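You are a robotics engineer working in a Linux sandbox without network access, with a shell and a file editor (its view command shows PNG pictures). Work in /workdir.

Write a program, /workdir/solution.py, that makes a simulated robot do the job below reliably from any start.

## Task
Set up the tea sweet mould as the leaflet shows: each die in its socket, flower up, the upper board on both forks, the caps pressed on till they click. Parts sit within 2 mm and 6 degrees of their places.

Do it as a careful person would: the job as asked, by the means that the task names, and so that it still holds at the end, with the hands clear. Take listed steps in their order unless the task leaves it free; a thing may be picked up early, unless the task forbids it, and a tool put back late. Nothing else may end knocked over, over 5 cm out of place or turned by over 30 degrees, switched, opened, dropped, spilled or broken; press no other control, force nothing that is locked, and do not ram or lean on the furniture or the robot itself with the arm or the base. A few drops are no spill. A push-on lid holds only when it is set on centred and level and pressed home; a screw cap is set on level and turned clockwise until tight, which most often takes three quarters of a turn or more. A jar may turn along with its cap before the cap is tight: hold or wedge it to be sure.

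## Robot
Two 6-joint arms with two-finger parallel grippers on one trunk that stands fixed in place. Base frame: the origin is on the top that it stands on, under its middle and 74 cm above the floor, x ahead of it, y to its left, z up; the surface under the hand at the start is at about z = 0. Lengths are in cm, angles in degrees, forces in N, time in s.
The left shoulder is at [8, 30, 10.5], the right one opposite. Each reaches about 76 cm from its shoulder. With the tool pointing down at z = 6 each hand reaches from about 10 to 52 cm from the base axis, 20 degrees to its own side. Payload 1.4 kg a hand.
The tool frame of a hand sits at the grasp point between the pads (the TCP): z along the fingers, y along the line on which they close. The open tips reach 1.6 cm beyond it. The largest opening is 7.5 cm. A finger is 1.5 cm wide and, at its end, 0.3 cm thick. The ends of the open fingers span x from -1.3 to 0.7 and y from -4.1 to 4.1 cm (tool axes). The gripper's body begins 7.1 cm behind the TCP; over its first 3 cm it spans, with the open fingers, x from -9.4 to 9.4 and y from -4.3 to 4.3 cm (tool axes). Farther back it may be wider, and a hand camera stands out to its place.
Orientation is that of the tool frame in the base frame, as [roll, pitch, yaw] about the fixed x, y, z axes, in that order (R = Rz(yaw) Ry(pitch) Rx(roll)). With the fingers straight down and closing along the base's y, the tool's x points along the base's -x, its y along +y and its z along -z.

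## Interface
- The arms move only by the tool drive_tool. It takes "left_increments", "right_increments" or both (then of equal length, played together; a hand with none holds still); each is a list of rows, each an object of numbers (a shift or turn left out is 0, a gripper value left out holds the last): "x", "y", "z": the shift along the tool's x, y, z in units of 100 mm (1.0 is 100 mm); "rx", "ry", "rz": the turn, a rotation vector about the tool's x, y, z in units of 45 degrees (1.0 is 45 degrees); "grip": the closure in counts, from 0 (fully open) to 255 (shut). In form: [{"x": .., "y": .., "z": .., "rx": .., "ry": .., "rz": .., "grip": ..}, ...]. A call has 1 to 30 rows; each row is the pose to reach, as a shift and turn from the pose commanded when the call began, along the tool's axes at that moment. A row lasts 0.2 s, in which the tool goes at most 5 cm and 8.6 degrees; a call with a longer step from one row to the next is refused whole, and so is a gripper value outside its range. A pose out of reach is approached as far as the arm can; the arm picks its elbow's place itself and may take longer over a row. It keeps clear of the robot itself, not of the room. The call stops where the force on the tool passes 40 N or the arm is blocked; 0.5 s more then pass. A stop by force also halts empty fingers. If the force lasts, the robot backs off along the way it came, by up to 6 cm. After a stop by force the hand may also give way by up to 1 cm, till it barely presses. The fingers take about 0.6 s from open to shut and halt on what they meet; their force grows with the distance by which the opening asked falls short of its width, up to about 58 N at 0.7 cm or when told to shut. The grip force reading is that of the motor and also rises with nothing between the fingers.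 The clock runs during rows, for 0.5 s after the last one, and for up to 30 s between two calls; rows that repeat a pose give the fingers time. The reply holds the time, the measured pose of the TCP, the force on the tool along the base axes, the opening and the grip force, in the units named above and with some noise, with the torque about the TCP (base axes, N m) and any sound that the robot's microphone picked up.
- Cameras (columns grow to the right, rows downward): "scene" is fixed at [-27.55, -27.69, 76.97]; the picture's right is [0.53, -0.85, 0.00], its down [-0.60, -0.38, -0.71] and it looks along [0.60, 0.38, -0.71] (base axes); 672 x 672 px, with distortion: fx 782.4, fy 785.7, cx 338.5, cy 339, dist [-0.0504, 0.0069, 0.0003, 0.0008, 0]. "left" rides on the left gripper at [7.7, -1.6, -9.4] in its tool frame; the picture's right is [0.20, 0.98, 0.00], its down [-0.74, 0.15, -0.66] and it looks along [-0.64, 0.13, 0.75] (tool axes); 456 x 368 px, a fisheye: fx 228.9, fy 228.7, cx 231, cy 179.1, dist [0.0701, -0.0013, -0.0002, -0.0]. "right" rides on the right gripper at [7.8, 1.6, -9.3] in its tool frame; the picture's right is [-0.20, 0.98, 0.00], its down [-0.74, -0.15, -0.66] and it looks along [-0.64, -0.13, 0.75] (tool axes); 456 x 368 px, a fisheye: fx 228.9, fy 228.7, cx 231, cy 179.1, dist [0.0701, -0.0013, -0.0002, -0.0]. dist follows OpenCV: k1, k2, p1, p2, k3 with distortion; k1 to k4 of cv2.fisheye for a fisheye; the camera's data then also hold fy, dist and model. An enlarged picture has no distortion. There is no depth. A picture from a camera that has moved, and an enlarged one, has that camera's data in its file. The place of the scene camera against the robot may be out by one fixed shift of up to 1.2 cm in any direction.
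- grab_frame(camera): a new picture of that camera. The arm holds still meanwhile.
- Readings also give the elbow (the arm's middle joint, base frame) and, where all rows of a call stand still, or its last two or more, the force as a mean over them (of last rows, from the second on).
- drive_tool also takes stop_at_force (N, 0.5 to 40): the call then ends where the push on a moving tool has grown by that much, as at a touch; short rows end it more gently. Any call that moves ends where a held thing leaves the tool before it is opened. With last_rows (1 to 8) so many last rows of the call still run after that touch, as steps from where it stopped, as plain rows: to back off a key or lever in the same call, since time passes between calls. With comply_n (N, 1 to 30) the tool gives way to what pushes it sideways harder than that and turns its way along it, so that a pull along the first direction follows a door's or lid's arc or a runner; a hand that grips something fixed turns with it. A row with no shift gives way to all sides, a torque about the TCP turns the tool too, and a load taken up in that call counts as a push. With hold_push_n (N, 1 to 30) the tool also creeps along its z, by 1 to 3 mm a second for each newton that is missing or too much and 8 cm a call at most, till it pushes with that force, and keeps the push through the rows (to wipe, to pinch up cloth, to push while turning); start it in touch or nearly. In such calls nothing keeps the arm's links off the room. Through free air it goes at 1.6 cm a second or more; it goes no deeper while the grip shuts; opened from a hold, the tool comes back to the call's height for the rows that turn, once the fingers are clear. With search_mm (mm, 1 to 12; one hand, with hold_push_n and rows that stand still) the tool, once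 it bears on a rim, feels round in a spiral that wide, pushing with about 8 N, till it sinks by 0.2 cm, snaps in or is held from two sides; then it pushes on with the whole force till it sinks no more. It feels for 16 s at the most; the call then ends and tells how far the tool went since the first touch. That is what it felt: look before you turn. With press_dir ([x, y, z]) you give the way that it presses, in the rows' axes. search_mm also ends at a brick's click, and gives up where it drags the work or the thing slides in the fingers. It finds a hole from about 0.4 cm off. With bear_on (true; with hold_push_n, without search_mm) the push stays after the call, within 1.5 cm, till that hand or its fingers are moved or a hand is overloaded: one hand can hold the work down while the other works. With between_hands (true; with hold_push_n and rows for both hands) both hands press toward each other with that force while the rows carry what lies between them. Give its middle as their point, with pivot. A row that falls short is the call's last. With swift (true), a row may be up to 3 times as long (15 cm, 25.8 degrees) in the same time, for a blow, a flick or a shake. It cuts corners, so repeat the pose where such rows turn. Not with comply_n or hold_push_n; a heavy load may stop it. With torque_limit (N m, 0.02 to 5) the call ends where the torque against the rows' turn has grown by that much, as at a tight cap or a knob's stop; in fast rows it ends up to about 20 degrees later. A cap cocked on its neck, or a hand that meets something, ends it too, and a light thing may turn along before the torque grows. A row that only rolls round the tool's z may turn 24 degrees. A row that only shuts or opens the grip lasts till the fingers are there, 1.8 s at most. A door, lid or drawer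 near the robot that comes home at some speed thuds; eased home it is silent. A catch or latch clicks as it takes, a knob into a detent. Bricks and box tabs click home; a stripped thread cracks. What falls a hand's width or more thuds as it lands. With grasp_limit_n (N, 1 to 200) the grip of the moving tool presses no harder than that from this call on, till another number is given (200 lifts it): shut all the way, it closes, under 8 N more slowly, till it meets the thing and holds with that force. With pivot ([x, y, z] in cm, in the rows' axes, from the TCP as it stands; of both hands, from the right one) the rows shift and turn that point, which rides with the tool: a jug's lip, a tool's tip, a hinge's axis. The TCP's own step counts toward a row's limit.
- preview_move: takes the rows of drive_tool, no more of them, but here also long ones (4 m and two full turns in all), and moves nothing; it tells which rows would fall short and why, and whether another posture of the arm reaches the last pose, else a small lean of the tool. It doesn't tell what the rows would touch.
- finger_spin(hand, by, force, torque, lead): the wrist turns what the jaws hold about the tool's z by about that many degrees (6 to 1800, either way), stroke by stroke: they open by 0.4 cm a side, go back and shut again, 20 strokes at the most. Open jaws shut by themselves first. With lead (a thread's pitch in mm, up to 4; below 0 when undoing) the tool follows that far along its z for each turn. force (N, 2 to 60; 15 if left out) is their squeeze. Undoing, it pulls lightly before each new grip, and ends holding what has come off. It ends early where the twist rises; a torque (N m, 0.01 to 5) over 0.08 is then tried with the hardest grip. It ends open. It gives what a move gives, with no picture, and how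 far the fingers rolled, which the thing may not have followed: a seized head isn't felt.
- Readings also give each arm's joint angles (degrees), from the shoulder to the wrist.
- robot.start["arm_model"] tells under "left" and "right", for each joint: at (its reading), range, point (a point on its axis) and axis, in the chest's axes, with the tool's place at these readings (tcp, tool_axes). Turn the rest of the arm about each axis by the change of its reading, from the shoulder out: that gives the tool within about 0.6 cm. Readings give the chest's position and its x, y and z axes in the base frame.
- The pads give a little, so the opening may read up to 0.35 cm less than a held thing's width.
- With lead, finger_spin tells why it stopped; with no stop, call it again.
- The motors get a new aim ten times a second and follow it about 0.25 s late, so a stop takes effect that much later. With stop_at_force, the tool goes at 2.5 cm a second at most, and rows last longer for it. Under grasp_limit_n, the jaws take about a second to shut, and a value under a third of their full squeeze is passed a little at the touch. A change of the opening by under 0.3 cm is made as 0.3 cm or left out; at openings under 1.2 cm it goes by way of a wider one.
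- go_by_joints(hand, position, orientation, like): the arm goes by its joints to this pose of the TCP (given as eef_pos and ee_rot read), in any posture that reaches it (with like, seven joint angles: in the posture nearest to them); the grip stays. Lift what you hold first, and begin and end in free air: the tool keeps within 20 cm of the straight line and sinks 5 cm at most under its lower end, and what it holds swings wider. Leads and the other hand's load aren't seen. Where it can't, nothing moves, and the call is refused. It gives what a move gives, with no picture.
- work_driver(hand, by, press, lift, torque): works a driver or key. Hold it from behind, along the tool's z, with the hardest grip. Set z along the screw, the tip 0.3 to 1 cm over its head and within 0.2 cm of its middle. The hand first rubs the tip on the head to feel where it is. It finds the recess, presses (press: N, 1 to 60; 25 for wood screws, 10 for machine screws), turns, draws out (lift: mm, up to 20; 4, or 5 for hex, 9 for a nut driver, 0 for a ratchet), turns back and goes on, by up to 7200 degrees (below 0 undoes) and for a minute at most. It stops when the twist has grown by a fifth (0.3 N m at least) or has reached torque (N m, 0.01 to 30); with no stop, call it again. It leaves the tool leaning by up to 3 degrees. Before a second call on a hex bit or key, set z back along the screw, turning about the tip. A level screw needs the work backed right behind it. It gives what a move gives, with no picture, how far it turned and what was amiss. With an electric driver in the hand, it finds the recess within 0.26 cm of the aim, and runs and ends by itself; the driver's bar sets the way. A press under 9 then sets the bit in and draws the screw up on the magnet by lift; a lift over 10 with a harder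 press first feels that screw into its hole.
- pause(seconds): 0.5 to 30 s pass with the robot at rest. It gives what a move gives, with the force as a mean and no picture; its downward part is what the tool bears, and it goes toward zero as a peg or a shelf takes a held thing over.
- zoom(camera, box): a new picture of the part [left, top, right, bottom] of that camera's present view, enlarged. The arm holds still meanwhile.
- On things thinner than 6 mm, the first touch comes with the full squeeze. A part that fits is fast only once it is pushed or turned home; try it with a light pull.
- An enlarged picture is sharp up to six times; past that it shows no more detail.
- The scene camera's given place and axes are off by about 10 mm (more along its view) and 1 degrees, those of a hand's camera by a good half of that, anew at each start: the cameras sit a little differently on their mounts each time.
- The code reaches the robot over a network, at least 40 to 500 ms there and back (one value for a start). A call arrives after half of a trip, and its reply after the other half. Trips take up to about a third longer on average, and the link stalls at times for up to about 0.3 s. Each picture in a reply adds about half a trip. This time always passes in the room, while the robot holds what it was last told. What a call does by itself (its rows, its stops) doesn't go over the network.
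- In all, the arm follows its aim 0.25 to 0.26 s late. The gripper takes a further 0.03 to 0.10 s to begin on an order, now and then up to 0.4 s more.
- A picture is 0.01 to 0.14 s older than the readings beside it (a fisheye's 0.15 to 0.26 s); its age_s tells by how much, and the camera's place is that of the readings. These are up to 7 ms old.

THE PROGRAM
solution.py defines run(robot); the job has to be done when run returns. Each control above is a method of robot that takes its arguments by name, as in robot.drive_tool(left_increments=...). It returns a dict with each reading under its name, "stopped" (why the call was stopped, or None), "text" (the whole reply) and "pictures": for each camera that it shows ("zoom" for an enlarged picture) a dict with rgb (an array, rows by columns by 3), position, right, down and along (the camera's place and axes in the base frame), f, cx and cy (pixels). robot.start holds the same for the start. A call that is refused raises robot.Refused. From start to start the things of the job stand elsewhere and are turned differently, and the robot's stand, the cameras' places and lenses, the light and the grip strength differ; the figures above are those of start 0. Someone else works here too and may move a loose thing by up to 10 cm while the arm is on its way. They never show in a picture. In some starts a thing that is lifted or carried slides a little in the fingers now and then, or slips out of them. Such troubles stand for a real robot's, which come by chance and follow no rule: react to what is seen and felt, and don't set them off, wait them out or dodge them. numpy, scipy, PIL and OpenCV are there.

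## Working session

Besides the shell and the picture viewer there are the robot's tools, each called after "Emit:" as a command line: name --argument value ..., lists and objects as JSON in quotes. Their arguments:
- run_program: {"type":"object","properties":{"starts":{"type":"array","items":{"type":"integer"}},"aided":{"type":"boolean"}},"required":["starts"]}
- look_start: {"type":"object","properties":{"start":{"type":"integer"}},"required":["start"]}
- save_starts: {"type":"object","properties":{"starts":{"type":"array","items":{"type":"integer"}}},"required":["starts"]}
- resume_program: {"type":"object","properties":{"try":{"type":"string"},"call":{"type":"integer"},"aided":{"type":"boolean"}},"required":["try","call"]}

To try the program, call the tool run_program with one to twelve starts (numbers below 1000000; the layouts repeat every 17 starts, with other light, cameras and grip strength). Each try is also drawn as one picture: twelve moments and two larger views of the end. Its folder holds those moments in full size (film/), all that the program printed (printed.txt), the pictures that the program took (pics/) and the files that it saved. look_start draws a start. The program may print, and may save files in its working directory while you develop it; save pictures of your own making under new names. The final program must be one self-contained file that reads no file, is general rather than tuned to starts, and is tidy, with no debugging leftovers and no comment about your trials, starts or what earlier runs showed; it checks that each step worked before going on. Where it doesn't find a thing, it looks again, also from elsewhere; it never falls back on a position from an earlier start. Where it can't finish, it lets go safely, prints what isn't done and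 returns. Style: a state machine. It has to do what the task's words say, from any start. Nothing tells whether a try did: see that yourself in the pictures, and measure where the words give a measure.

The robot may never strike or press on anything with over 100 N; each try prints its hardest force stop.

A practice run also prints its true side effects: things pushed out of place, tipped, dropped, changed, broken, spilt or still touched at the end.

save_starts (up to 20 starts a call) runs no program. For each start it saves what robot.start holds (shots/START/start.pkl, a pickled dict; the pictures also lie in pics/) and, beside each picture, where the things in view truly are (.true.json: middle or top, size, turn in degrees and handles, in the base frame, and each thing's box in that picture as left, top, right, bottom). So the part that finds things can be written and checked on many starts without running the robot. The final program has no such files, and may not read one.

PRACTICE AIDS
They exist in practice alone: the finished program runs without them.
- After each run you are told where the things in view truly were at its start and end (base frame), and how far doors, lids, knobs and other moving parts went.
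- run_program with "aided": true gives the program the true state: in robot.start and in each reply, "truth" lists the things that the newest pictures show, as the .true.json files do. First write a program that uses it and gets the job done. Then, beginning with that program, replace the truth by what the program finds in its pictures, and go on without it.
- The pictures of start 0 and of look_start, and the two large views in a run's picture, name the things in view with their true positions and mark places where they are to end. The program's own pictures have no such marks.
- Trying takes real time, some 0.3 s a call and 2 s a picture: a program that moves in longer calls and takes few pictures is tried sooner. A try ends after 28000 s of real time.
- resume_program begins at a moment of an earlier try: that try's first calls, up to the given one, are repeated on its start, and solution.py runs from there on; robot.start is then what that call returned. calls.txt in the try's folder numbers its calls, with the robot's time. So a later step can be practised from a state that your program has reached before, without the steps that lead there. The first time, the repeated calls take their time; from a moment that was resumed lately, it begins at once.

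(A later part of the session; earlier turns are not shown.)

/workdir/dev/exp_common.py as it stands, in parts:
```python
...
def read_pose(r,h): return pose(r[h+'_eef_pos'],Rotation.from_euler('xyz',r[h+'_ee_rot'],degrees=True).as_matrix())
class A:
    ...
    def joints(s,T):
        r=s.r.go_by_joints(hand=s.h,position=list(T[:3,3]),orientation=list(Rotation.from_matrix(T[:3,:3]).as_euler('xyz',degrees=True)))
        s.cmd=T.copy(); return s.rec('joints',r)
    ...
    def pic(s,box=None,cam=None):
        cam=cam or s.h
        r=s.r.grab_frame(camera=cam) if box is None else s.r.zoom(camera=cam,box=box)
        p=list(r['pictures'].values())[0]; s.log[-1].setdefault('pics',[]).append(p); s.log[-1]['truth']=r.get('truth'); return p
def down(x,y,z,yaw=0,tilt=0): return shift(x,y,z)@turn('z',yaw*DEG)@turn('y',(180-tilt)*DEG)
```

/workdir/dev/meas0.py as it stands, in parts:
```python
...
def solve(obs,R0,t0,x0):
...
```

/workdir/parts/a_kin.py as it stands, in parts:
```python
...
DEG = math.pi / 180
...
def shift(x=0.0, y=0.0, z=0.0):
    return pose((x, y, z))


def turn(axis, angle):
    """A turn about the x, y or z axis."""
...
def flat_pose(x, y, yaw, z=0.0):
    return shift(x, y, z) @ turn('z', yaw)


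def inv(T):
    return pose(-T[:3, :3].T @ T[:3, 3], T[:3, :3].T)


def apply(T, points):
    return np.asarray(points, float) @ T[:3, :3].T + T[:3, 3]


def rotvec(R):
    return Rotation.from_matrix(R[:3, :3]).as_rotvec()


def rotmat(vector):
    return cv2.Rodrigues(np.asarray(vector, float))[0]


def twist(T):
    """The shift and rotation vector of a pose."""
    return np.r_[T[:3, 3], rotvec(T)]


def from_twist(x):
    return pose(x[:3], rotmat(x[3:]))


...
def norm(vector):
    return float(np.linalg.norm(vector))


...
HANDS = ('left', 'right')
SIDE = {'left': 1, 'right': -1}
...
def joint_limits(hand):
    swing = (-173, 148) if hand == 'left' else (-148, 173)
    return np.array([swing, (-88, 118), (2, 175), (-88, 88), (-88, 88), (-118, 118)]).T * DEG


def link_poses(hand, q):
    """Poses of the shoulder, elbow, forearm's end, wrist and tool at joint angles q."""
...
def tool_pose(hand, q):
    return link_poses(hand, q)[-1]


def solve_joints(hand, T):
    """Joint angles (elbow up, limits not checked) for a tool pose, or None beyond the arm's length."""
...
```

```bash
cd /workdir; cat > parts/b_shapes.py <<'EOF'
# ---------------------------------------------------------------- shapes

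BODY, RIM, PAINT, DETAIL = range(4)
UP = np.array([0.0, 0.0, 1.0])


def polygon(corners, half_x, half_y=None):
    angles = np.arange(corners) * 2 * math.pi / corners
    return np.c_[half_x * np.cos(angles), (half_y or half_x) * np.sin(angles)]


def rectangle(x0, x1, y0, y1):
    return np.array([(x0, y0), (x1, y0), (x1, y1), (x0, y1)], float)


def unit(vectors):
    vectors = np.asarray(vectors, float)
    return vectors / np.maximum(np.linalg.norm(vectors, axis=-1, keepdims=True), 1e-12)


def side_normals(outline):
    return unit((np.roll(outline, -1, 0) - outline)[:, ::-1] * [1, -1])


def ring(outline, z, grow=0.0):
    """An anticlockwise outline at height z, its sides moved outward by grow."""
    after = side_normals(outline)
    before = np.roll(after, 1, 0)
    mitre = (after + before) / (1 + (after * before).sum(1, keepdims=True))
    return np.c_[outline + grow * mitre, np.full(len(outline), float(z))]


def prism(outline, z0, z1):
    return np.vstack([ring(outline, z0), ring(outline, z1)])


def convex(points):
    """The faces of the points' convex hull, as rows (normal, offset); inside is negative."""
    faces = ConvexHull(points).equations
    return faces[np.unique(faces.round(4) + 0.0, axis=0, return_index=True)[1]]


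def place_solids(solids, T, grow=0.0):
    back = inv(T)
    return [faces @ back - [0, 0, 0, grow] for faces in solids]


def hidden(points, eye, solids):
    """Which of the points the solids hide from the eye."""
    result = np.zeros(len(points), bool)
    for faces in solids:
        at_eye = (faces[:, :3] @ eye + faces[:, 3])[:, None]
        slope = faces[:, :3] @ (points - eye).T
        crossing = -at_eye / np.where(slope == 0, 1e-12, slope)
        enter = np.where(slope < 0, crossing, 0).max(0)
        leave = np.where(slope >= 0, crossing, 1).min(0)
        result |= np.maximum(enter, 0) < np.minimum(leave, 1)
    return result


class Shape:
    """What a thing looks like: points along its edges, and convex solids that fill it."""

    def __init__(self, colour, spacing):
        self.colour = colour
        self.spacing = spacing
        self.edges = np.zeros((0, 5, 3))  # point, direction, outward, and the normals of both faces
        self.kinds = np.zeros(0, int)
        self.solids = []
        self.corners = np.zeros((0, 3))

    def add_solid(self, points):
        self.solids.append(convex(points))
        self.corners = np.vstack([self.corners, points])

    def add_edge(self, a, b, face_a, face_b, kind, outward=None):
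        count = max(1, round(norm(b - a) / self.spacing))
        rows = np.empty((count, 5, 3))
        rows[:, 0] = a + (np.arange(count)[:, None] + 0.5) / count * (b - a)
        rows[:, 1:] = unit(b - a), face_a + face_b if outward is None else outward, face_a, face_b
        self.edges = np.vstack([self.edges, rows])
        self.kinds = np.r_[self.kinds, [kind] * count]

    def add_loft(self, rings, kind=BODY, first=0):
        """The edges of a body whose sections are the rings, from the bottom up."""
        bands = [unit(np.cross(np.roll(low, -1, 0) - low, high - low)) for low, high in zip(rings, rings[1:])]
        faces = [np.tile(-UP, (len(rings[0]), 1))] + bands + [np.tile(UP, (len(rings[0]), 1))]
        for level, points in enumerate(rings):
            for i in range(len(points)):
                if level >= first:
                    self.add_edge(points[i - 1], points[i], faces[level][i - 1], faces[level + 1][i - 1], kind)
                if level:
                    self.add_edge(rings[level - 1][i], points[i], faces[level][i - 1], faces[level][i], kind)

    def add_patch(self, outline, z, kind, grow=0.0):
        """The border of a dark patch or a hole in a top face."""
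        points = ring(outline, z, grow)
        for a, b, normal in zip(points, np.roll(points, -1, 0), side_normals(outline)):
            self.add_edge(a, b, UP, UP, kind, np.r_[normal, 0])

    def add_wall_top(self, outline, z, grow):
        """Where a socket's lead-in meets its wall."""
        points = ring(outline, z, grow)
        for a, b, normal in zip(points, np.roll(points, -1, 0), side_normals(outline)):
            self.add_edge(a, b, -np.r_[normal, 0], -np.r_[normal, 0], DETAIL, UP)

    def visible(self, T, blockers=()):
        """Points, directions, outward normals and kinds of the edges that a camera sees of the shape at T."""
        eye = inv(T)[:3, 3]
        points, along, outward, face_a, face_b = self.edges.transpose(1, 0, 2)
        sight = unit(eye - points)
        front_a, front_b = (face_a * sight).sum(1), (face_b * sight).sum(1)
        fold = (face_a * face_b).sum(1)
        outline = (front_a > 0) != (front_b > 0)
        inner = (np.minimum(front_a, front_b) > 0.15) & ((fold < 0.3) | (fold > 0.9999))
        chosen = np.flatnonzero(outline | inner)
        chosen = chosen[~hidden(points[chosen], eye, place_solids(self.solids, np.eye(4), -0.03))]
        chosen = chosen[~hidden(apply(T, points[chosen]), np.zeros(3), blockers)]
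        across = unit(np.cross(along[chosen], sight[chosen]))
        across *= np.sign((across * outward[chosen]).sum(1, keepdims=True))
        kinds = np.where(inner & (self.kinds == BODY), DETAIL, self.kinds)[chosen]
        return apply(T, points[chosen]), along[chosen] @ T[:3, :3].T, across @ T[:3, :3].T, kinds


DIE_HEIGHT = 4.0
BOARD_TOP = 3.6
SOCKET_FLOOR = 2.6
FORK_HEIGHT = 1.6
FORK_X = 15.85
UPPER_HEIGHT = 2.4
UPPER_Z = BOARD_TOP + FORK_HEIGHT
CAP_Z = UPPER_Z + UPPER_HEIGHT
CAP_HEIGHT = 2.1
POST_X = 14.3
POST_TOP = 8.65

# outline, place along the board, turns that leave it the same, petals, half sizes of the flower
DIES = {
    'round': (polygon(16, 1.6), -9.6, 16, 16, (1.3, 1.3)),
    'square': (rectangle(-1.3, 1.3, -1.3, 1.3), -4.8, 4, 4, (1.05, 1.05)),
    'oval': (polygon(12, 1.2, 1.9), 0.0, 2, 10, (0.9, 1.47)),
    'hexagonal': (polygon(6, 1.7), 4.8, 6, 6, (1.18, 1.18)),
    'diamond': (polygon(4, 1.5, 2.0), 9.6, 2, 4, (1.11, 1.48)),
}


def die_shape(kind):
    outline, _, _, petals, size = DIES[kind]
    shape = Shape('yellow', 0.14)
    rings = [ring(outline, 0, -0.1), ring(outline, 0.1), ring(outline, DIE_HEIGHT - 0.1),
             ring(outline, DIE_HEIGHT, -0.1)]
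    shape.add_loft(rings)
    shape.add_solid(np.vstack(rings))
    half = min(0.305, 0.48 * math.tan(math.pi / petals))
    petal = np.array([(0.21, 0), (0.57, -half), (1, 0), (0.57, half)])
    for i in range(petals):
        shape.add_patch(petal @ turn('z', 2 * math.pi * i / petals)[:2, :2].T * size, DIE_HEIGHT, PAINT)
    return shape


def fork_shape():
    outline = np.array([(3.1, -1.7), (3.1, 1.7), (-3.1, 1.7), (-3.1, 0.68), (-0.92, 0.68),
                        (-0.92, -0.68), (-3.1, -0.68), (-3.1, -1.7)])
    shape = Shape('yellow', 0.14)
    shape.add_loft([ring(outline, 0), ring(outline, FORK_HEIGHT)])
    for box in ((-0.92, 3.1, -1.7, 1.7), (-3.1, 3.1, 0.68, 1.7), (-3.1, 3.1, -1.7, -0.68)):
        shape.add_solid(prism(rectangle(*box), 0, FORK_HEIGHT))
    return shape


def cap_shape():
    profile = ((1.24, 0), (1.3, 0.06), (1.3, 1.7), (1.1, 1.9), (0.6, 2.05), (0.1, CAP_HEIGHT))
    shape = Shape('red', 0.14)
    shape.add_loft([ring(polygon(32, r), z) for r, z in profile])
    shape.add_solid(np.vstack([ring(polygon(16, r), z) for r, z in profile]))
    return shape


def upper_shape():
    outline = rectangle(-16, 16, -2.8, 2.8)
    shape = Shape('wood', 0.2)
    shape.add_loft([ring(outline, 0), ring(outline, UPPER_HEIGHT)])
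    shape.add_solid(prism(outline, 0, UPPER_HEIGHT))
    for hole, x, *_ in DIES.values():
        shape.add_patch(hole + (x, 0), UPPER_HEIGHT, RIM, 0.08)
    for x in (-POST_X, POST_X):
        shape.add_patch(polygon(10, 0.7) + (x, 0), UPPER_HEIGHT, RIM)
    return shape


def lower_shape():
    outline = rectangle(-17.8, 17.8, -3.6, 3.6)
    shape = Shape('wood', 0.2)
    shape.add_loft([ring(outline, 0), ring(outline, BOARD_TOP)])
    shape.add_solid(prism(outline, 0, BOARD_TOP - 0.15))
    for hole, x, *_ in DIES.values():
        shape.add_patch(hole + (x, 0), BOARD_TOP, RIM, 0.17)
        shape.add_wall_top(hole + (x, 0), BOARD_TOP - 0.15, 0.04)
    profile = ((0.6, BOARD_TOP), (0.6, 7.35), (0.47, 7.5), (0.4, 7.51), (0.4, 8.4), (0.25, POST_TOP))
    for end in (-1, 1):
        post = [ring(polygon(16, r) + (end * POST_X, 0), z) for r, z in profile]
        shape.add_loft(post, DETAIL, first=1)
        shape.add_solid(np.vstack(post[:2])[::2])
        shape.add_solid(np.vstack(post[3:])[::2])
        for side in (-1, 1):
            rail = rectangle(-2, 2, -0.41, 0.41) + (end * 15.35, side * 2.16)
            rings = [ring(rail, BOARD_TOP), ring(rail, BOARD_TOP + 0.25), ring(rail, BOARD_TOP + 0.4, -0.15)]
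            shape.add_loft(rings, DETAIL)
            shape.add_solid(np.vstack(rings))
    return shape


SHAPES = {kind: die_shape(kind) for kind in DIES}
SHAPES.update(fork=fork_shape(), cap=cap_shape(), upper=upper_shape(), lower=lower_shape())

OPEN = 7.5
TIP = 1.6
# sections of a finger: z, from x, to x, thickness
FINGER = ((TIP, -0.5, 0.7, 0.3), (-1.4, -3.3, 0.7, 0.9), (-4.8, -6.6, 0.7, 2.3), (-6.8, -9.3, 0.7, 2.3))


def finger_sections(gap, side):
    return [ring(rectangle(x0, x1, gap / 2, gap / 2 + thick), z) * [1, side, 1] for z, x0, x1, thick in FINGER]


def gripper_solids(gap):
    solids = [convex(prism(rectangle(-9.3, 0.7, -gap / 2 - 3, gap / 2 + 3), -12, -6.0))]
    for side in (-1, 1):
        sections = finger_sections(gap, side)
        solids += [convex(np.vstack(pair)) for pair in zip(sections, sections[1:])]
    return solids


EOF
cat > parts/c_vision.py <<'EOF'
# ---------------------------------------------------------------- pictures

def ramp(values, low, high):
    return np.clip((values - low) / (high - low), 0, 1)


def sample(image, pixels):
    pixels = pixels.astype(np.float32)
    return cv2.remap(image, pixels[..., 0], pixels[..., 1], cv2.INTER_LINEAR, borderMode=cv2.BORDER_REPLICATE)


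class Picture:
    """A picture with its lens, and maps of the parts' colours, judged against the table's."""

    def __init__(self, data, table_colour=None):
        self.pose = pose(data['position'], Rotation.from_matrix(
            np.array([data['right'], data['down'], data['along']]).T).as_matrix())
        self.focal = np.array([data['f'], data.get('fy', data['f'])])
        self.centre = np.array([data['cx'], data['cy']])
        self.fisheye = data.get('model') == 'fisheye'
        self.distortion = data.get('dist', (0, 0))
        self.size = np.array(data['rgb'].shape[1::-1])
        self.rgb = cv2.GaussianBlur(data['rgb'].astype(np.float32), (0, 0), 0.8)
        logs = np.log(self.rgb + 6)
        tint = logs[..., :2] - logs[..., 1:]
        if table_colour is None:
            likely = (abs(tint[..., 0] - 0.27) < 0.18) & (tint[..., 1] < tint[..., 0] - 0.06) & (logs[..., 1] > 4)
            table_colour = np.median(np.dstack([tint, logs[..., 1]])[likely], 0) if likely.sum() > 500 \
                else np.array([0.23, 0.07, 4.8])
        self.table_colour = table_colour
        red, yellow = (tint - table_colour[:2]).astype(np.float32).transpose(2, 0, 1)
        light = (logs[..., 1] - table_colour[2]).astype(np.float32)
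        self.maps = {
            'yellow': ramp(yellow - 0.6 * np.maximum(red, 0), 0.08, 0.22) * ramp(red, 0.42, 0.25)
            * ramp(light, -1.9, -1.4),
            'wood': ramp(red + 0.3 * yellow, 0.15, 0.4) * ramp(red, 0.12, 0.25) * ramp(light, -0.1, -0.5),
            'red': ramp(red - 1.2 * yellow, 0.35, 0.7),
            'white': ramp(red, -0.08, -0.15) * ramp(yellow, 0.16, 0.08) * ramp(light, 0.0, 0.25),
            'black': ramp(red, 0.1, -0.05) * ramp(light, -0.5, -0.9),
            'table': ramp(abs(red), 0.16, 0.09) * ramp(abs(yellow), 0.16, 0.09),
            'light': logs.mean(2),
        }

    def pixels(self, points):
        """Where points of the camera's frame show."""
        off_axis = np.maximum(np.hypot(points[..., 0], points[..., 1]), 1e-9)
        if self.fisheye:
            r = np.arctan2(off_axis, points[..., 2])
        else:
            r = np.minimum(off_axis / np.maximum(points[..., 2], 1e-3), 20)
        r = r * (1 + self.distortion[0] * r ** 2 + self.distortion[1] * r ** 4)
        return self.centre + self.focal * points[..., :2] * (r / off_axis)[..., None]

    def rays(self, pixels):
        flat = (np.asarray(pixels, float) - self.centre) / self.focal
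        r = bent = np.linalg.norm(flat, axis=-1, keepdims=True)
        for _ in range(6):
            r = bent / (1 + self.distortion[0] * r ** 2 + self.distortion[1] * r ** 4)
        angle = r if self.fisheye else np.arctan(r)
        return np.concatenate([unit(flat) * np.sin(angle), np.cos(angle)], -1)

    def shows(self, pixels, border=3):
        inside = ((pixels > border) & (pixels < self.size - 1 - border)).all(-1)
        if self.fisheye:
            inside &= np.linalg.norm(pixels - self.centre, axis=-1) < 1.12 * self.focal[0] - border
        return inside

    def pixel_motion(self, points, pivot):
        """How the points' pixels move (N x 2 x 6) with a small shift and turn in the pivot's frame."""
        here = self.pixels(points)
        lens = np.stack([self.pixels(points + 1e-4 * axis) - here for axis in pivot[:3, :3].T], -1) / 1e-4
        return np.concatenate([lens, np.cross(apply(inv(pivot), points)[:, None], lens)], -1)


class Fit:
    """The pose of a shape in a camera's frame, found in pictures that were all taken from one place.

    The guess is uncertain by sigma (three shifts, three turns) in the pivot's frame.
    """

    def __init__(self, shape, pictures, guess, pivot, sigma, blockers=()):
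        self.shape, self.pictures, self.blockers = shape, pictures, blockers
        self.pivot, self.local = pivot, inv(pivot) @ guess
        self.sigma = np.maximum(np.asarray(sigma, float), 1e-5)
        self.offset = np.zeros(6)
        self.overlap = self.quality = self.paint = self.seen = 0.0
        self.information = np.zeros((6, 6))

    @property
    def frame(self):
        return self.pivot @ from_twist(self.offset)

    @property
    def pose(self):
        return self.frame @ self.local

    def _step(self, change):
        self.offset = twist(from_twist(self.offset) @ from_twist(change))

    def search(self, picture=0, widths=(0.6, 0.5, 0.4, 0.3, 0.2, 0.15), count=1200):
        """A random search for the pose at which the outline parts the shape's colour from the rest."""
        picture = self.pictures[picture]
        random = np.random.default_rng(0)
        trials = random.normal(size=(count, 6)) * self.sigma
        for width in widths:
            points, _, across, kinds = self.shape.visible(self.pose, self.blockers)
            usable = np.flatnonzero((kinds <= RIM) & picture.shows(picture.pixels(points)))
            if len(usable) < 8:
                break
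            usable = random.permutation(usable)[:220]
            points, across, rim = points[usable], across[usable], kinds[usable] == RIM
            here = picture.pixels(points)
            outward = picture.pixels(points + width * across) - here
            motion = picture.pixel_motion(points, self.frame)
            trials[0] = 0
            moved = here + (trials @ motion.reshape(-1, 6).T).reshape(len(trials), -1, 2)
            colour, light = picture.maps[self.shape.colour], picture.maps['light']
            score = np.maximum(sample(colour, moved - outward) - sample(colour, moved + outward), 0)
            if rim.any():
                at, out = moved[:, rim], 0.7 * outward[rim]
                score[:, rim] = ramp(sample(light, at + out) - sample(light, at - out), 0.05, 0.35) \
                    * sample(colour, at + out)
            score = score.mean(1) - 0.004 * (((self.offset + trials) / self.sigma) ** 2).sum(1)
            best = trials[np.argsort(-score)[:max(4, len(trials) // 40)]]
            self.overlap = score.max()
            self._step(best[0])
            effect = np.einsum('ni,nij->nj', outward / (outward ** 2).sum(1, keepdims=True), motion)
            spread = np.linalg.inv(8 * effect.T @ effect / len(effect) + np.diag(4 / self.sigma ** 2))
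            trials = (best - best[0])[random.integers(len(best), size=count // 2)] \
                + random.normal(size=(count // 2, 6)) @ np.linalg.cholesky(spread).T
        return self

    def _match(self, picture, edges, reach):
        """For each edge point: its motion across the edge, and the three likeliest steps in colour near it."""
        keep = picture.shows(picture.pixels(edges[0]), 4)
        points, along, across, kinds = (part[keep] for part in edges)
        if not len(points):
            return None
        here = picture.pixels(points)
        tangent = unit(picture.pixels(points + 0.01 * along) - here)
        normal = tangent[:, ::-1] * [1, -1]
        scale = ((picture.pixels(points + 0.01 * across) - here) * normal).sum(1) / 0.01
        normal *= np.sign(scale)[:, None]
        scale = abs(scale)
        half = int(np.clip(reach * np.median(scale), 2, 30)) + 4
        steps = np.arange(-half, half + 1.0)
        line = here[:, None] + normal[:, None] * steps[:, None]
        profile = sum(sample(picture.rgb, line + tangent[:, None] * s) for s in (-1.3, 0, 1.3)) / 3
        change = profile[:, 2:] - profile[:, :-2]
        size = np.linalg.norm(change, axis=2)
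        before, peak, after = size[:, 1:-3], size[:, 2:-2], size[:, 3:-1]
        strength = ((peak >= before) & (peak > after)) * ramp(peak, 2.5, 6 + 0.12 * profile[:, 3:-3].mean(2))
        colour = sample(picture.maps[self.shape.colour], line)
        inside, outside = colour[:, :-6], colour[:, 6:]
        brighter = change[:, 2:-2].sum(2) > 0
        strength *= np.choose(kinds[:, None], [ramp(inside - outside, 0.05, 0.5),
                                               np.where(brighter, 1, 0.5) * ramp(outside, -0.2, 0.5),
                                               brighter * ramp(peak, 8, 25), np.full_like(peak, 0.6)])
        where = steps[3:-3] + 0.5 * (after - before) / np.maximum(2 * peak - before - after, 1e-6)
        top = np.argsort(-strength * (1 - 0.3 * abs(steps[3:-3]) / half), axis=1)[:, :3]
        motion = np.einsum('ni,nij->nj', normal, picture.pixel_motion(points, self.frame))
        return (motion, np.clip(np.take_along_axis(where, top, 1), -half, half),
                np.take_along_axis(strength, top, 1), scale, kinds)

    def refine(self, reaches=(0.35, 0.18, 0.08)):
        """Pulls the shape's edges onto the edges in the pictures."""
        for reach in reaches:
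            edges = self.shape.visible(self.pose, self.blockers)
            found = [match for match in (self._match(p, edges, reach) for p in self.pictures) if match]
            if not found:
                self.quality = self.seen = 0.0
                return self
            motion, where, strength, scale, kinds = (np.concatenate(part) for part in zip(*found))
            change = np.zeros(6)
            for share in (0.7, 0.55, 0.45, 0.35, 0.3, 0.25):
                blur = np.hypot(share * reach * scale, 0.6)
                miss = where - (motion @ change)[:, None]
                belief = strength * np.exp(-0.5 * (miss / blur[:, None]) ** 2)
                weight = belief / (belief.sum(1, keepdims=True) + 0.25) / blur[:, None] ** 2 / 3
                self.information = motion.T @ (motion * weight.sum(1)[:, None])
                change += np.linalg.solve(self.information + np.diag(self.sigma ** -2),
                                          motion.T @ (weight * miss).sum(1) - (self.offset + change) / self.sigma ** 2)
            self._step(change)
            hit = (strength * (abs(miss) < np.hypot(0.05 * scale, 0.9)[:, None])).max(1) > 0.3
            sure = kinds != DETAIL
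            self.quality = hit[sure].sum() / (sure.sum() + 5)
            self.paint = hit[kinds == PAINT].sum() / ((kinds == PAINT).sum() + 5)
            self.seen = hit[sure].sum() * self.shape.spacing / len(found)
        return self


EOF
cat > dev/lib.py <<'EOF'
import glob,pickle,sys,time
for f in sorted(glob.glob('/workdir/parts/*.py')): exec(compile(open(f).read(),f,'exec'))
exec(open('/workdir/dev/exp_common.py').read())
np.set_printoptions(precision=2,suppress=True,linewidth=220,floatmode='fixed',sign=' ')
def canvas(p,k=2,gamma=.7):
    im=np.clip(255*(p.rgb/220)**gamma,0,255).astype(np.uint8)[...,::-1]
    return cv2.resize(im,None,fx=k,fy=k,interpolation=cv2.INTER_CUBIC)
def dots(im,p,X,c,k=2):
    for u in p.pixels(X):
        x,y=((u+.5)*k-.5).round().astype(int)
        if 0<=x<im.shape[1] and 0<=y<im.shape[0]: im[y:y+1+(k>1),x:x+1+(k>1)]=c
def overlay(im,p,shape,T,blockers=(),k=2):
    X,_,_,kinds=shape.visible(T,blockers)
    for kd,c in enumerate([(0,255,0),(255,255,0),(255,0,0),(255,0,255)]): dots(im,p,X[kinds==kd],c,k)
    return im
def sheet(ims,n,path):
    h=max(i.shape[0] for i in ims); w=max(i.shape[1] for i in ims)
    S=np.zeros((h*((len(ims)+n-1)//n),w*min(n,len(ims)),3),np.uint8)
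    for j,i in enumerate(ims): S[j//n*h:j//n*h+i.shape[0],j%n*w:j%n*w+i.shape[1]]=i
    cv2.imwrite(path,S)
def tw(T): x=twist(T); return np.r_[x[:3]*10,x[3:]/DEG]
EOF
cat > dev/an2.py <<'EOF'
from lib import *
L=pickle.load(open(sys.argv[1]+'/log.pkl','rb'))
b=[t for t in L[3]['truth'] if t['name'].startswith('lower')][0]; B=flat_pose(*b['centre'][:2],b['yaw']*DEG)
ims=[];E0=None
for i,e in enumerate(L):
    if 'pics' not in e: continue
    p=Picture(e['pics'][0]); M=read_pose(e['reply'],'left'); C=inv(p.pose)
    bl=place_solids(gripper_solids(7.5),C@M,.5)
    t0=time.time()
    f=Fit(SHAPES['lower'],[p],C@B,C@pose(M[:3,3]),[1,1,1,.05,.05,.05],bl).search().refine()
    Ct=B@inv(f.pose); Mt=Ct@C@M
    E=np.r_[(Mt[:3,3]-M[:3,3])*10,rotvec(Mt@inv(M))/DEG]
    if i<4 or i%int(sys.argv[2])==0: print(i,e['tag'][:6].ljust(6),(M[:3,3]-L[3]['cmd'][:3,3])*10,E,'%.2f %.2f %.2f'%(f.overlap,f.quality,time.time()-t0))
    if i in (2,3): ims.append(overlay(canvas(p),p,f.shape,f.pose,bl))
sheet(ims,2,'/tmp/fit.png')
EOF
python3 dev/an2.py runs/005_start0 2
```

```text
2 joints [-0.87  0.31 41.50] [ 1.94 -7.29 -0.23 -1.60 -1.46  1.15] 0.82 0.85 0.06
3 line   [-1.47 -0.89  0.80] [ 1.62 -7.87 -2.81 -1.22 -1.85  1.22] 0.78 0.86 0.05
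4 step0  [ 0.33 -0.79  0.60] [ 1.66 -8.03 -2.90 -1.21 -1.92  1.23] 0.76 0.85 0.05
6 step0  [ 4.13 -0.99  1.40] [ 1.80 -7.95 -2.66 -1.22 -1.87  1.21] 0.76 0.86 0.05
8 step0  [ 5.93 -0.59 -0.20] [ 1.76 -7.91 -2.75 -1.20 -1.88  1.23] 0.73 0.85 0.05
10 step0  [ 8.03 -0.99  0.60] [ 1.91 -7.78 -2.92 -1.19 -1.93  1.27] 0.73 0.83 0.05
12 step0  [ 3.83  0.61 -2.30] [ 2.04 -7.55 -3.02 -1.12 -1.82  1.34] 0.76 0.85 0.05
14 step0  [ 1.53  0.81 -2.00] [ 2.41 -6.82 -2.99 -1.11 -1.81  1.41] 0.78 0.85 0.05
16 step0  [-0.97  1.41 -1.80] [ 2.56 -6.68 -3.16 -1.16 -1.83  1.46] 0.74 0.85 0.05
18 step0  [-3.77  0.71 -1.10] [ 2.34 -6.47 -2.79 -1.15 -1.83  1.47] 0.77 0.84 0.05
20 step1  [-0.47  1.21  0.90] [ 1.89 -7.64 -2.84 -1.21 -1.82  1.26] 0.78 0.84 0.05
22 step1  [-0.57  2.81  0.20] [ 1.62 -7.77 -2.89 -1.17 -1.82  1.23] 0.77 0.84 0.05
24 step1  [ 0.03  7.01 -0.60] [ 1.82 -7.73 -2.85 -1.17 -1.84  1.23] 0.73 0.83 0.05
26 step1  [-0.87  8.11 -1.30] [ 2.23 -7.11 -3.09 -1.08 -1.83  1.36] 0.76 0.86 0.05
28 step1  [-0.47  6.51 -0.20] [ 2.42 -6.35 -2.75 -1.12 -1.85  1.50] 0.75 0.85 0.05
30 step1  [-0.37  2.91  0.10] [ 2.52 -6.37 -2.67 -1.16 -1.88  1.48] 0.77 0.84 0.05
32 step1  [-0.07 -0.39 -0.10] [ 2.59 -6.23 -2.70 -1.18 -1.86  1.48] 0.75 0.83 0.05
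34 step1  [-0.07 -2.89  0.00] [ 2.51 -6.22 -3.05 -1.20 -1.88  1.47] 0.76 0.84 0.05
36 step2  [ 0.13 -1.19  0.00] [ 1.83 -7.50 -3.10 -1.21 -1.83  1.26] 0.78 0.83 0.05
38 step2  [-0.07 -0.99  2.00] [ 1.85 -7.83 -3.03 -1.21 -1.84  1.25] 0.77 0.85 0.05
40 step2  [-1.17 -0.29  4.60] [ 1.80 -7.81 -3.09 -1.21 -1.87  1.28] 0.78 0.85 0.05
42 step2  [-0.87 -0.09  6.00] [ 1.75 -7.72 -3.09 -1.22 -1.80  1.25] 0.78 0.83 0.05
44 step2  [-0.87 -0.29  3.30] [ 1.47 -7.82 -3.09 -1.20 -1.79  1.24] 0.76 0.84 0.05
46 step2  [-0.17 -0.29  1.70] [ 1.66 -7.72 -3.17 -1.19 -1.80  1.21] 0.80 0.84 0.05
48 step2  [ 0.03 -0.19 -1.30] [ 1.62 -7.83 -2.83 -1.18 -1.85  1.22] 0.75 0.84 0.05
50 step2  [-0.57  0.71 -4.90] [ 1.47 -8.01 -2.83 -1.18 -1.85  1.22] 0.74 0.84 0.05
52 dither [-0.47 -1.69 -3.10] [ 1.62 -7.41 -2.94 -1.17 -1.86  1.31] 0.76 0.85 0.05
54 dither [ 0.53  2.01  1.60] [ 2.16 -6.94 -2.96 -1.21 -1.77  1.38] 0.76 0.85 0.05
56 dither [ 2.33 -3.59  2.30] [ 1.65 -7.51 -2.87 -1.23 -1.86  1.31] 0.78 0.86 0.05
58 dither [-1.87 -1.39 -2.30] [ 1.75 -7.14 -2.78 -1.27 -1.85  1.30] 0.79 0.84 0.05
60 dither [-0.57 -1.59  3.80] [ 1.64 -7.84 -2.60 -1.24 -1.82  1.22] 0.76 0.86 0.05
```

View /tmp/fit.png

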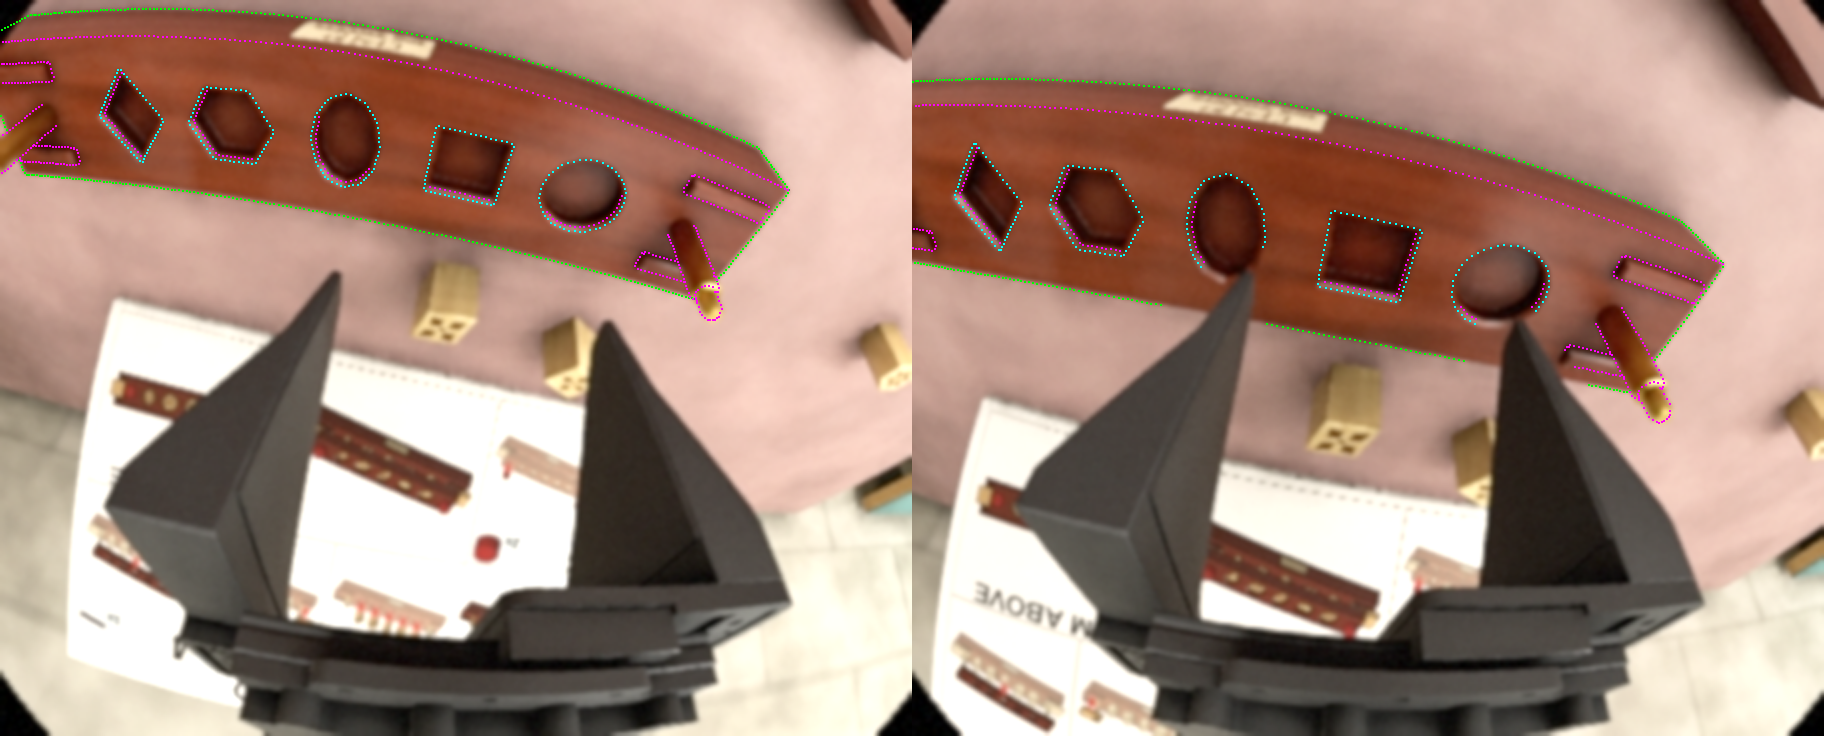

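```bash
cd /workdir; cat >> dev/exp_common.py <<'EOF'
def jmove(a,T,tag='j',hold=1,**k):
    q0=solve_joints(a.h,a.cmd); q1=solve_joints(a.h,T)
    for n in range(1,60):
        Ts=[tool_pose(a.h,q0+(q1-q0)*i/n) for i in range(n+1)]
        d=np.array([twist(inv(x)@y) for x,y in zip(Ts,Ts[1:])])
        if np.linalg.norm(d[:,:3],axis=1).max()<3.5 and np.linalg.norm(d[:,3:],axis=1).max()<7.5*DEG: break
    Ts=Ts[1:]+[T]*hold
    for i in range(0,len(Ts),12): r=a.rows(Ts[i:i+12],tag,**k)
    return r
EOF
cat > dev/exp3.py <<'EOF'
def run(robot):
    log=[]; rng=np.random.default_rng(1)
    b=[t for t in robot.start['truth'] if t['name'].startswith('lower')][0]
    B=flat_pose(*b['centre'][:2],b['yaw']*DEG)
    for h in HANDS:
        a=A(robot,h,log)
        home=down(26,30*SIDE[h],18,0,15)
        a.line(shift(z=2)@a.cmd); jmove(a,home); a.joints(home)
        for g in (255,140,0):
            a.rows([a.cmd]*4,'grip',grip=g); a.pic(); a.pic([110,90,350,330])
        n=0
        while n<16:
            P=np.array([rng.uniform(16,38),SIDE[h]*rng.uniform(-12,30),rng.uniform(15,26)])
            T=pose(P,rotmat(np.r_[rng.normal(size=2)*.4,0]))@down(0,0,0,rng.uniform(-120,120))
            q=solve_joints(h,T); lo,hi=joint_limits(h)
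            if q is None or (q<lo+.08).any() or (q>hi-.08).any() or T[2,2]>-.7: continue
            W=link_poses(h,q)[3][:3,3]
            if np.hypot(*W[:2])<24 or W[0]>42: continue
            cam=apply(T,[7.7,0,-9.4]); ax=T[:3,:3]@unit([-.35,0,.94])
            if unit(B[:3,3]-cam)@ax<.85: continue
            jmove(a,T,'cal'); a.pic(); n+=1
        jmove(a,home); jmove(a,down(20,45*SIDE[h],18,45*SIDE[h],15))
    a.pic(cam='scene')
    pickle.dump(log,open('log.pkl','wb'))
EOF
cat parts/a_kin.py dev/exp_common.py dev/exp3.py > solution.py
```

```text
(no output)
```

Emit:
run_program --starts '[0,3,11,16,21,30]' --aided true

```text
start 0: the program crashed; ended at 13 s after 12 calls; force stops 0; side effects: none; picture: runs/007_start0/film.png
truly, at the start (base frame, cm): lower die board middle [36.4, 7.1, 4.3], turned -102.0 degrees; square sweet die middle [51.2, 18.8, 2.0], turned 46.0 degrees; oval sweet die middle [31.9, 42.2, 2.0], turned -160.0 degrees; hexagonal sweet die middle [48.1, 42.9, 2.0], turned -21.0 degrees; diamond sweet die middle [46.9, 10.8, 2.0], turned 26.0 degrees; upper cup board middle [19.7, 16.1, 1.2], turned 61.0 degrees; spacer fork middle [16.2, -25.1, 0.8], turned -48.0 degrees; spacer fork middle [13.9, -11.3, 0.8], turned 168.0 degrees; red post cap middle [29.0, -18.8, 1.1], turned 150.0 degrees; red post cap middle [25.1, -7.0, 1.1], turned -135.0 degrees; sweet mould leaflet middle [64.8, 2.7, 13.3], turned -106.0 degrees
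truly, at the end (base frame, cm): lower die board middle [36.4, 7.1, 4.3], turned -102.0 degrees; round sweet die middle [17.2, 38.3, 2.0], turned -32.0 degrees; square sweet die middle [51.2, 18.8, 2.0], turned 46.0 degrees; oval sweet die middle [31.9, 42.2, 2.0], turned -160.0 degrees; hexagonal sweet die middle [48.1, 42.9, 2.0], turned -21.0 degrees; diamond sweet die middle [46.9, 10.8, 2.0], turned 26.0 degrees; upper cup board middle [19.7, 16.1, 1.2], turned 61.0 degrees; spacer fork middle [16.2, -25.1, 0.8], turned -48.0 degrees; spacer fork middle [13.9, -11.3, 0.8], turned 168.0 degrees; red post cap middle [29.0, -18.8, 1.1], turned 150.0 degrees; red post cap middle [25.1, -7.0, 1.1], turned -135.0 degrees; sweet mould leaflet middle [64.8, 2.7, 13.3], turned -106.0 degrees
Traceback (most recent call last):
  File "solution.py", line 193, in run
    cam=apply(T,[7.7,0,-9.4]); ax=T[:3,:3]@unit([-.35,0,.94])
                                           ^^^^
NameError: name 'unit' is not defined

start 3: the program crashed; ended at 15 s after 12 calls; force stops 0; side effects: none; picture: runs/007_start3/film.png
truly, at the start (base frame, cm): lower die board middle [39.3, -3.4, 4.3], turned -87.0 degrees; round sweet die middle [30.8, 9.6, 2.0], turned 167.0 degrees; square sweet die middle [49.4, 15.3, 2.0], turned 165.0 degrees; oval sweet die middle [51.0, -2.5, 2.0], turned 13.0 degrees; hexagonal sweet die middle [57.7, 17.7, 2.0], turned -178.0 degrees; diamond sweet die middle [21.4, 17.1, 2.0], turned 162.0 degrees; upper cup board middle [15.4, -4.8, 1.2], turned -82.0 degrees; spacer fork middle [47.1, -29.7, 0.8], turned -77.0 degrees; spacer fork middle [34.1, -33.5, 0.8], turned 35.0 degrees; red post cap middle [27.9, -1.8, 1.1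], turned -73.0 degrees; red post cap middle [29.6, -15.1, 1.1], turned 54.0 degrees; sweet mould leaflet middle [65.5, -9.0, 13.3], turned -91.0 degrees
truly, at the end (base frame, cm): lower die board middle [39.3, -3.4, 4.3], turned -87.0 degrees; round sweet die middle [30.8, 9.6, 2.0], turned 167.0 degrees; square sweet die middle [49.4, 15.3, 2.0], turned 165.0 degrees; oval sweet die middle [51.0, -2.5, 2.0], turned 13.0 degrees; hexagonal sweet die middle [57.7, 17.7, 2.0], turned -178.0 degrees; diamond sweet die middle [21.4, 17.1, 2.0], turned 162.0 degrees; upper cup board middle [15.4, -4.8, 1.2], turned -82.0 degrees; spacer fork middle [47.1, -29.7, 0.8], turned -77.0 degrees; spacer fork middle [34.1, -33.5, 0.8], turned 35.0 degrees; red post cap middle [27.9, -1.8, 1.1], turned -73.0 degrees; red post cap middle [29.6, -15.1, 1.1], turned 54.0 degrees; sweet mould leaflet middle [65.5, -9.0, 13.3], turned -91.0 degrees
Traceback (most recent call last):
  File "solution.py", line 193, in run
    cam=apply(T,[7.7,0,-9.4]); ax=T[:3,:3]@unit([-.35,0,.94])
                                           ^^^^
NameError: name 'unit' is not defined

start 11: the program crashed; ended at 10 s after 12 calls; force stops 0; side effects: none; picture: runs/007_start11/film.png
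truly, at the start (base frame, cm): lower die board middle [35.4, 1.4, 4.3], turned -95.0 degrees; round sweet die middle [14.4, 35.1, 2.0], turned 103.0 degrees; square sweet die middle [38.0, 25.4, 2.0], turned -75.0 degrees; oval sweet die middle [14.3, 18.8, 2.0], turned 174.0 degrees; hexagonal sweet die middle [26.5, 40.7, 2.0], turned 41.0 degrees; diamond sweet die middle [14.1, 5.4, 2.0], turned -78.0 degrees; upper cup board middle [26.6, 1.3, 1.2], turned -95.0 degrees; spacer fork middle [45.9, 4.7, 0.8], turned 99.0 degrees; spacer fork middle [40.9, -22.6, 0.8], turned 46.0 degrees; red post cap middle [26.9, -19.8, 1.1], turned 143.0 degrees; red post cap middle [24.6, -31.5, 1.1], turned 75.0 degrees; sweet mould leaflet middle [61.9, -0.9, 13.3], turned -102.0 degrees
truly, at the end (base frame, cm): lower die board middle [35.4, 1.4, 4.3], turned -95.0 degrees; round sweet die middle [14.4, 35.1, 2.0], turned 103.0 degrees; square sweet die middle [38.0, 25.4, 2.0], turned -75.0 degrees; oval sweet die middle [14.3, 18.8, 2.0], turned 174.0 degrees; hexagonal sweet die middle [26.5, 40.7, 2.0], turned 41.0 degrees; upper cup board middle [26.6, 1.3, 1.2], turned -95.0 degrees; spacer fork middle [45.9, 4.7, 0.8], turned 99.0 degrees; spacer fork middle [40.9, -22.6, 0.8], turned 46.0 degrees; red post cap middle [26.9, -19.8, 1.1], turned 143.0 degrees; red post cap middle [24.6, -31.5, 1.1], turned 75.0 degrees; sweet mould leaflet middle [61.9, -0.9, 13.3], turned -102.0 degrees
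Traceback (most recent call last):
  File "solution.py", line 193, in run
    cam=apply(T,[7.7,0,-9.4]); ax=T[:3,:3]@unit([-.35,0,.94])
                                           ^^^^
NameError: name 'unit' is not defined

start 16: the program crashed; ended at 10 s after 12 calls; force stops 0; side effects: none; picture: runs/007_start16/film.png
truly, at the start (base frame, cm): lower die board middle [38.0, -1.3, 4.3], turned -78.0 degrees; round sweet die middle [45.9, 29.7, 2.0], turned 0.0 degrees; square sweet die middle [44.7, 3.8, 2.0], turned -111.0 degrees; oval sweet die middle [9.3, 11.5, 2.0], turned 145.0 degrees; hexagonal sweet die middle [24.7, 34.1, 2.0], turned -153.0 degrees; diamond sweet die middle [32.3, 26.2, 2.0], turned 116.0 degrees; upper cup board middle [24.7, -1.2, 1.2], turned -63.0 degrees; spacer fork middle [47.3, -21.2, 0.8], turned -174.0 degrees; spacer fork middle [23.5, -22.5, 0.8], turned 24.0 degrees; red post cap middle [51.0, -30.8, 1.1], turned 18.0 degrees; red post cap middle [30.6, -22.1, 1.1], turned 44.0 degrees; sweet mould leaflet middle [61.0, -4.9, 13.3], turned -75.0 degrees
truly, at the end (base frame, cm): lower die board middle [38.0, -1.3, 4.3], turned -78.0 degrees; round sweet die middle [45.9, 29.7, 2.0], turned 0.0 degrees; square sweet die middle [44.7, 3.8, 2.0], turned -111.0 degrees; oval sweet die middle [9.3, 11.5, 2.0], turned 145.0 degrees; hexagonal sweet die middle [24.7, 34.1, 2.0], turned -153.0 degrees; diamond sweet die middle [32.3, 26.2, 2.0], turned 116.0 degrees; upper cup board middle [24.7, -1.2, 1.2], turned -63.0 degrees; spacer fork middle [47.3, -21.2, 0.8], turned -174.0 degrees; spacer fork middle [23.5, -22.5, 0.8], turned 24.0 degrees; red post cap middle [51.0, -30.8, 1.1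], turned 18.0 degrees; red post cap middle [30.6, -22.1, 1.1], turned 44.0 degrees; sweet mould leaflet middle [61.0, -4.9, 13.3], turned -75.0 degrees
Traceback (most recent call last):
  File "solution.py", line 193, in run
    cam=apply(T,[7.7,0,-9.4]); ax=T[:3,:3]@unit([-.35,0,.94])
                                           ^^^^
NameError: name 'unit' is not defined

start 21: the program crashed; ended at 13 s after 12 calls; force stops 0; side effects: none; picture: runs/007_start21/film.png
truly, at the start (base frame, cm): lower die board middle [36.4, 0.8, 4.3], turned -100.0 degrees; round sweet die middle [7.0, 16.4, 2.0], turned 130.0 degrees; square sweet die middle [33.3, 38.3, 2.0], turned 87.0 degrees; oval sweet die middle [51.7, 16.1, 2.0], turned -147.0 degrees; hexagonal sweet die middle [12.4, 4.7, 2.0], turned -74.0 degrees; diamond sweet die middle [16.1, -7.7, 2.0], turned 112.0 degrees; upper cup board middle [23.4, -0.9, 1.2], turned -85.0 degrees; spacer fork middle [26.5, -39.5, 0.8], turned 9.0 degrees; spacer fork middle [41.6, -24.2, 0.8], turned -88.0 degrees; red post cap middle [47.2, -34.8, 1.1], turned -19.0 degrees; red post cap middle [12.7, -17.2, 1.1], turned 98.0 degrees; sweet mould leaflet middle [61.9, -9.2, 13.3], turned -84.0 degrees
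truly, at the end (base frame, cm): lower die board middle [36.4, 0.8, 4.3], turned -100.0 degrees; round sweet die middle [7.0, 16.4, 2.0], turned 130.0 degrees; square sweet die middle [33.3, 38.3, 2.0], turned 87.0 degrees; oval sweet die middle [51.7, 16.1, 2.0], turned -147.0 degrees; hexagonal sweet die middle [12.4, 4.7, 2.0], turned -74.0 degrees; diamond sweet die middle [16.1, -7.7, 2.0], turned 112.0 degrees; upper cup board middle [23.4, -0.9, 1.2], turned -85.0 degrees; spacer fork middle [26.5, -39.5, 0.8], turned 9.0 degrees; spacer fork middle [41.6, -24.2, 0.8], turned -88.0 degrees; red post cap middle [47.2, -34.8, 1.1], turned -19.0 degrees; red post cap middle [12.7, -17.2, 1.1], turned 98.0 degrees; sweet mould leaflet middle [61.9, -9.2, 13.3], turned -84.0 degrees
Traceback (most recent call last):
  File "solution.py", line 193, in run
    cam=apply(T,[7.7,0,-9.4]); ax=T[:3,:3]@unit([-.35,0,.94])
                                           ^^^^
NameError: name 'unit' is not defined

start 30: the program crashed; ended at 12 s after 12 calls; force stops 0; side effects: none; picture: runs/007_start30/film.png
truly, at the start (base frame, cm): lower die board middle [40.6, 8.8, 4.3], turned -94.0 degrees; round sweet die middle [32.2, 24.8, 2.0], turned 66.0 degrees; square sweet die middle [53.6, 33.5, 2.0], turned 162.0 degrees; oval sweet die middle [31.3, 36.0, 2.0], turned -68.0 degrees; hexagonal sweet die middle [26.7, 21.7, 2.0], turned -97.0 degrees; diamond sweet die middle [39.7, 39.8, 2.0], turned -149.0 degrees; upper cup board middle [19.2, 3.2, 1.2], turned -59.0 degrees; spacer fork middle [37.8, -30.2, 0.8], turned 179.0 degrees; spacer fork middle [24.2, -27.8, 0.8], turned 134.0 degrees; red post cap middle [27.8, -36.1, 1.1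], turned -59.0 degrees; red post cap middle [33.1, -20.1, 1.1], turned 52.0 degrees; sweet mould leaflet middle [62.1, 7.5, 13.3], turned -98.0 degrees
truly, at the end (base frame, cm): lower die board middle [40.6, 8.8, 4.3], turned -94.0 degrees; round sweet die middle [32.2, 24.8, 2.0], turned 66.0 degrees; square sweet die middle [53.6, 33.5, 2.0], turned 162.0 degrees; oval sweet die middle [31.3, 36.0, 2.0], turned -68.0 degrees; hexagonal sweet die middle [26.7, 21.7, 2.0], turned -97.0 degrees; diamond sweet die middle [39.7, 39.8, 2.0], turned -149.0 degrees; upper cup board middle [19.2, 3.2, 1.2], turned -59.0 degrees; spacer fork middle [37.8, -30.2, 0.8], turned 179.0 degrees; spacer fork middle [24.2, -27.8, 0.8], turned 134.0 degrees; red post cap middle [27.8, -36.1, 1.1], turned -59.0 degrees; red post cap middle [33.1, -20.1, 1.1], turned 52.0 degrees; sweet mould leaflet middle [62.1, 7.5, 13.3], turned -98.0 degrees
Traceback (most recent call last):
  File "solution.py", line 193, in run
    cam=apply(T,[7.7,0,-9.4]); ax=T[:3,:3]@unit([-.35,0,.94])
                                           ^^^^
NameError: name 'unit' is not defined
```

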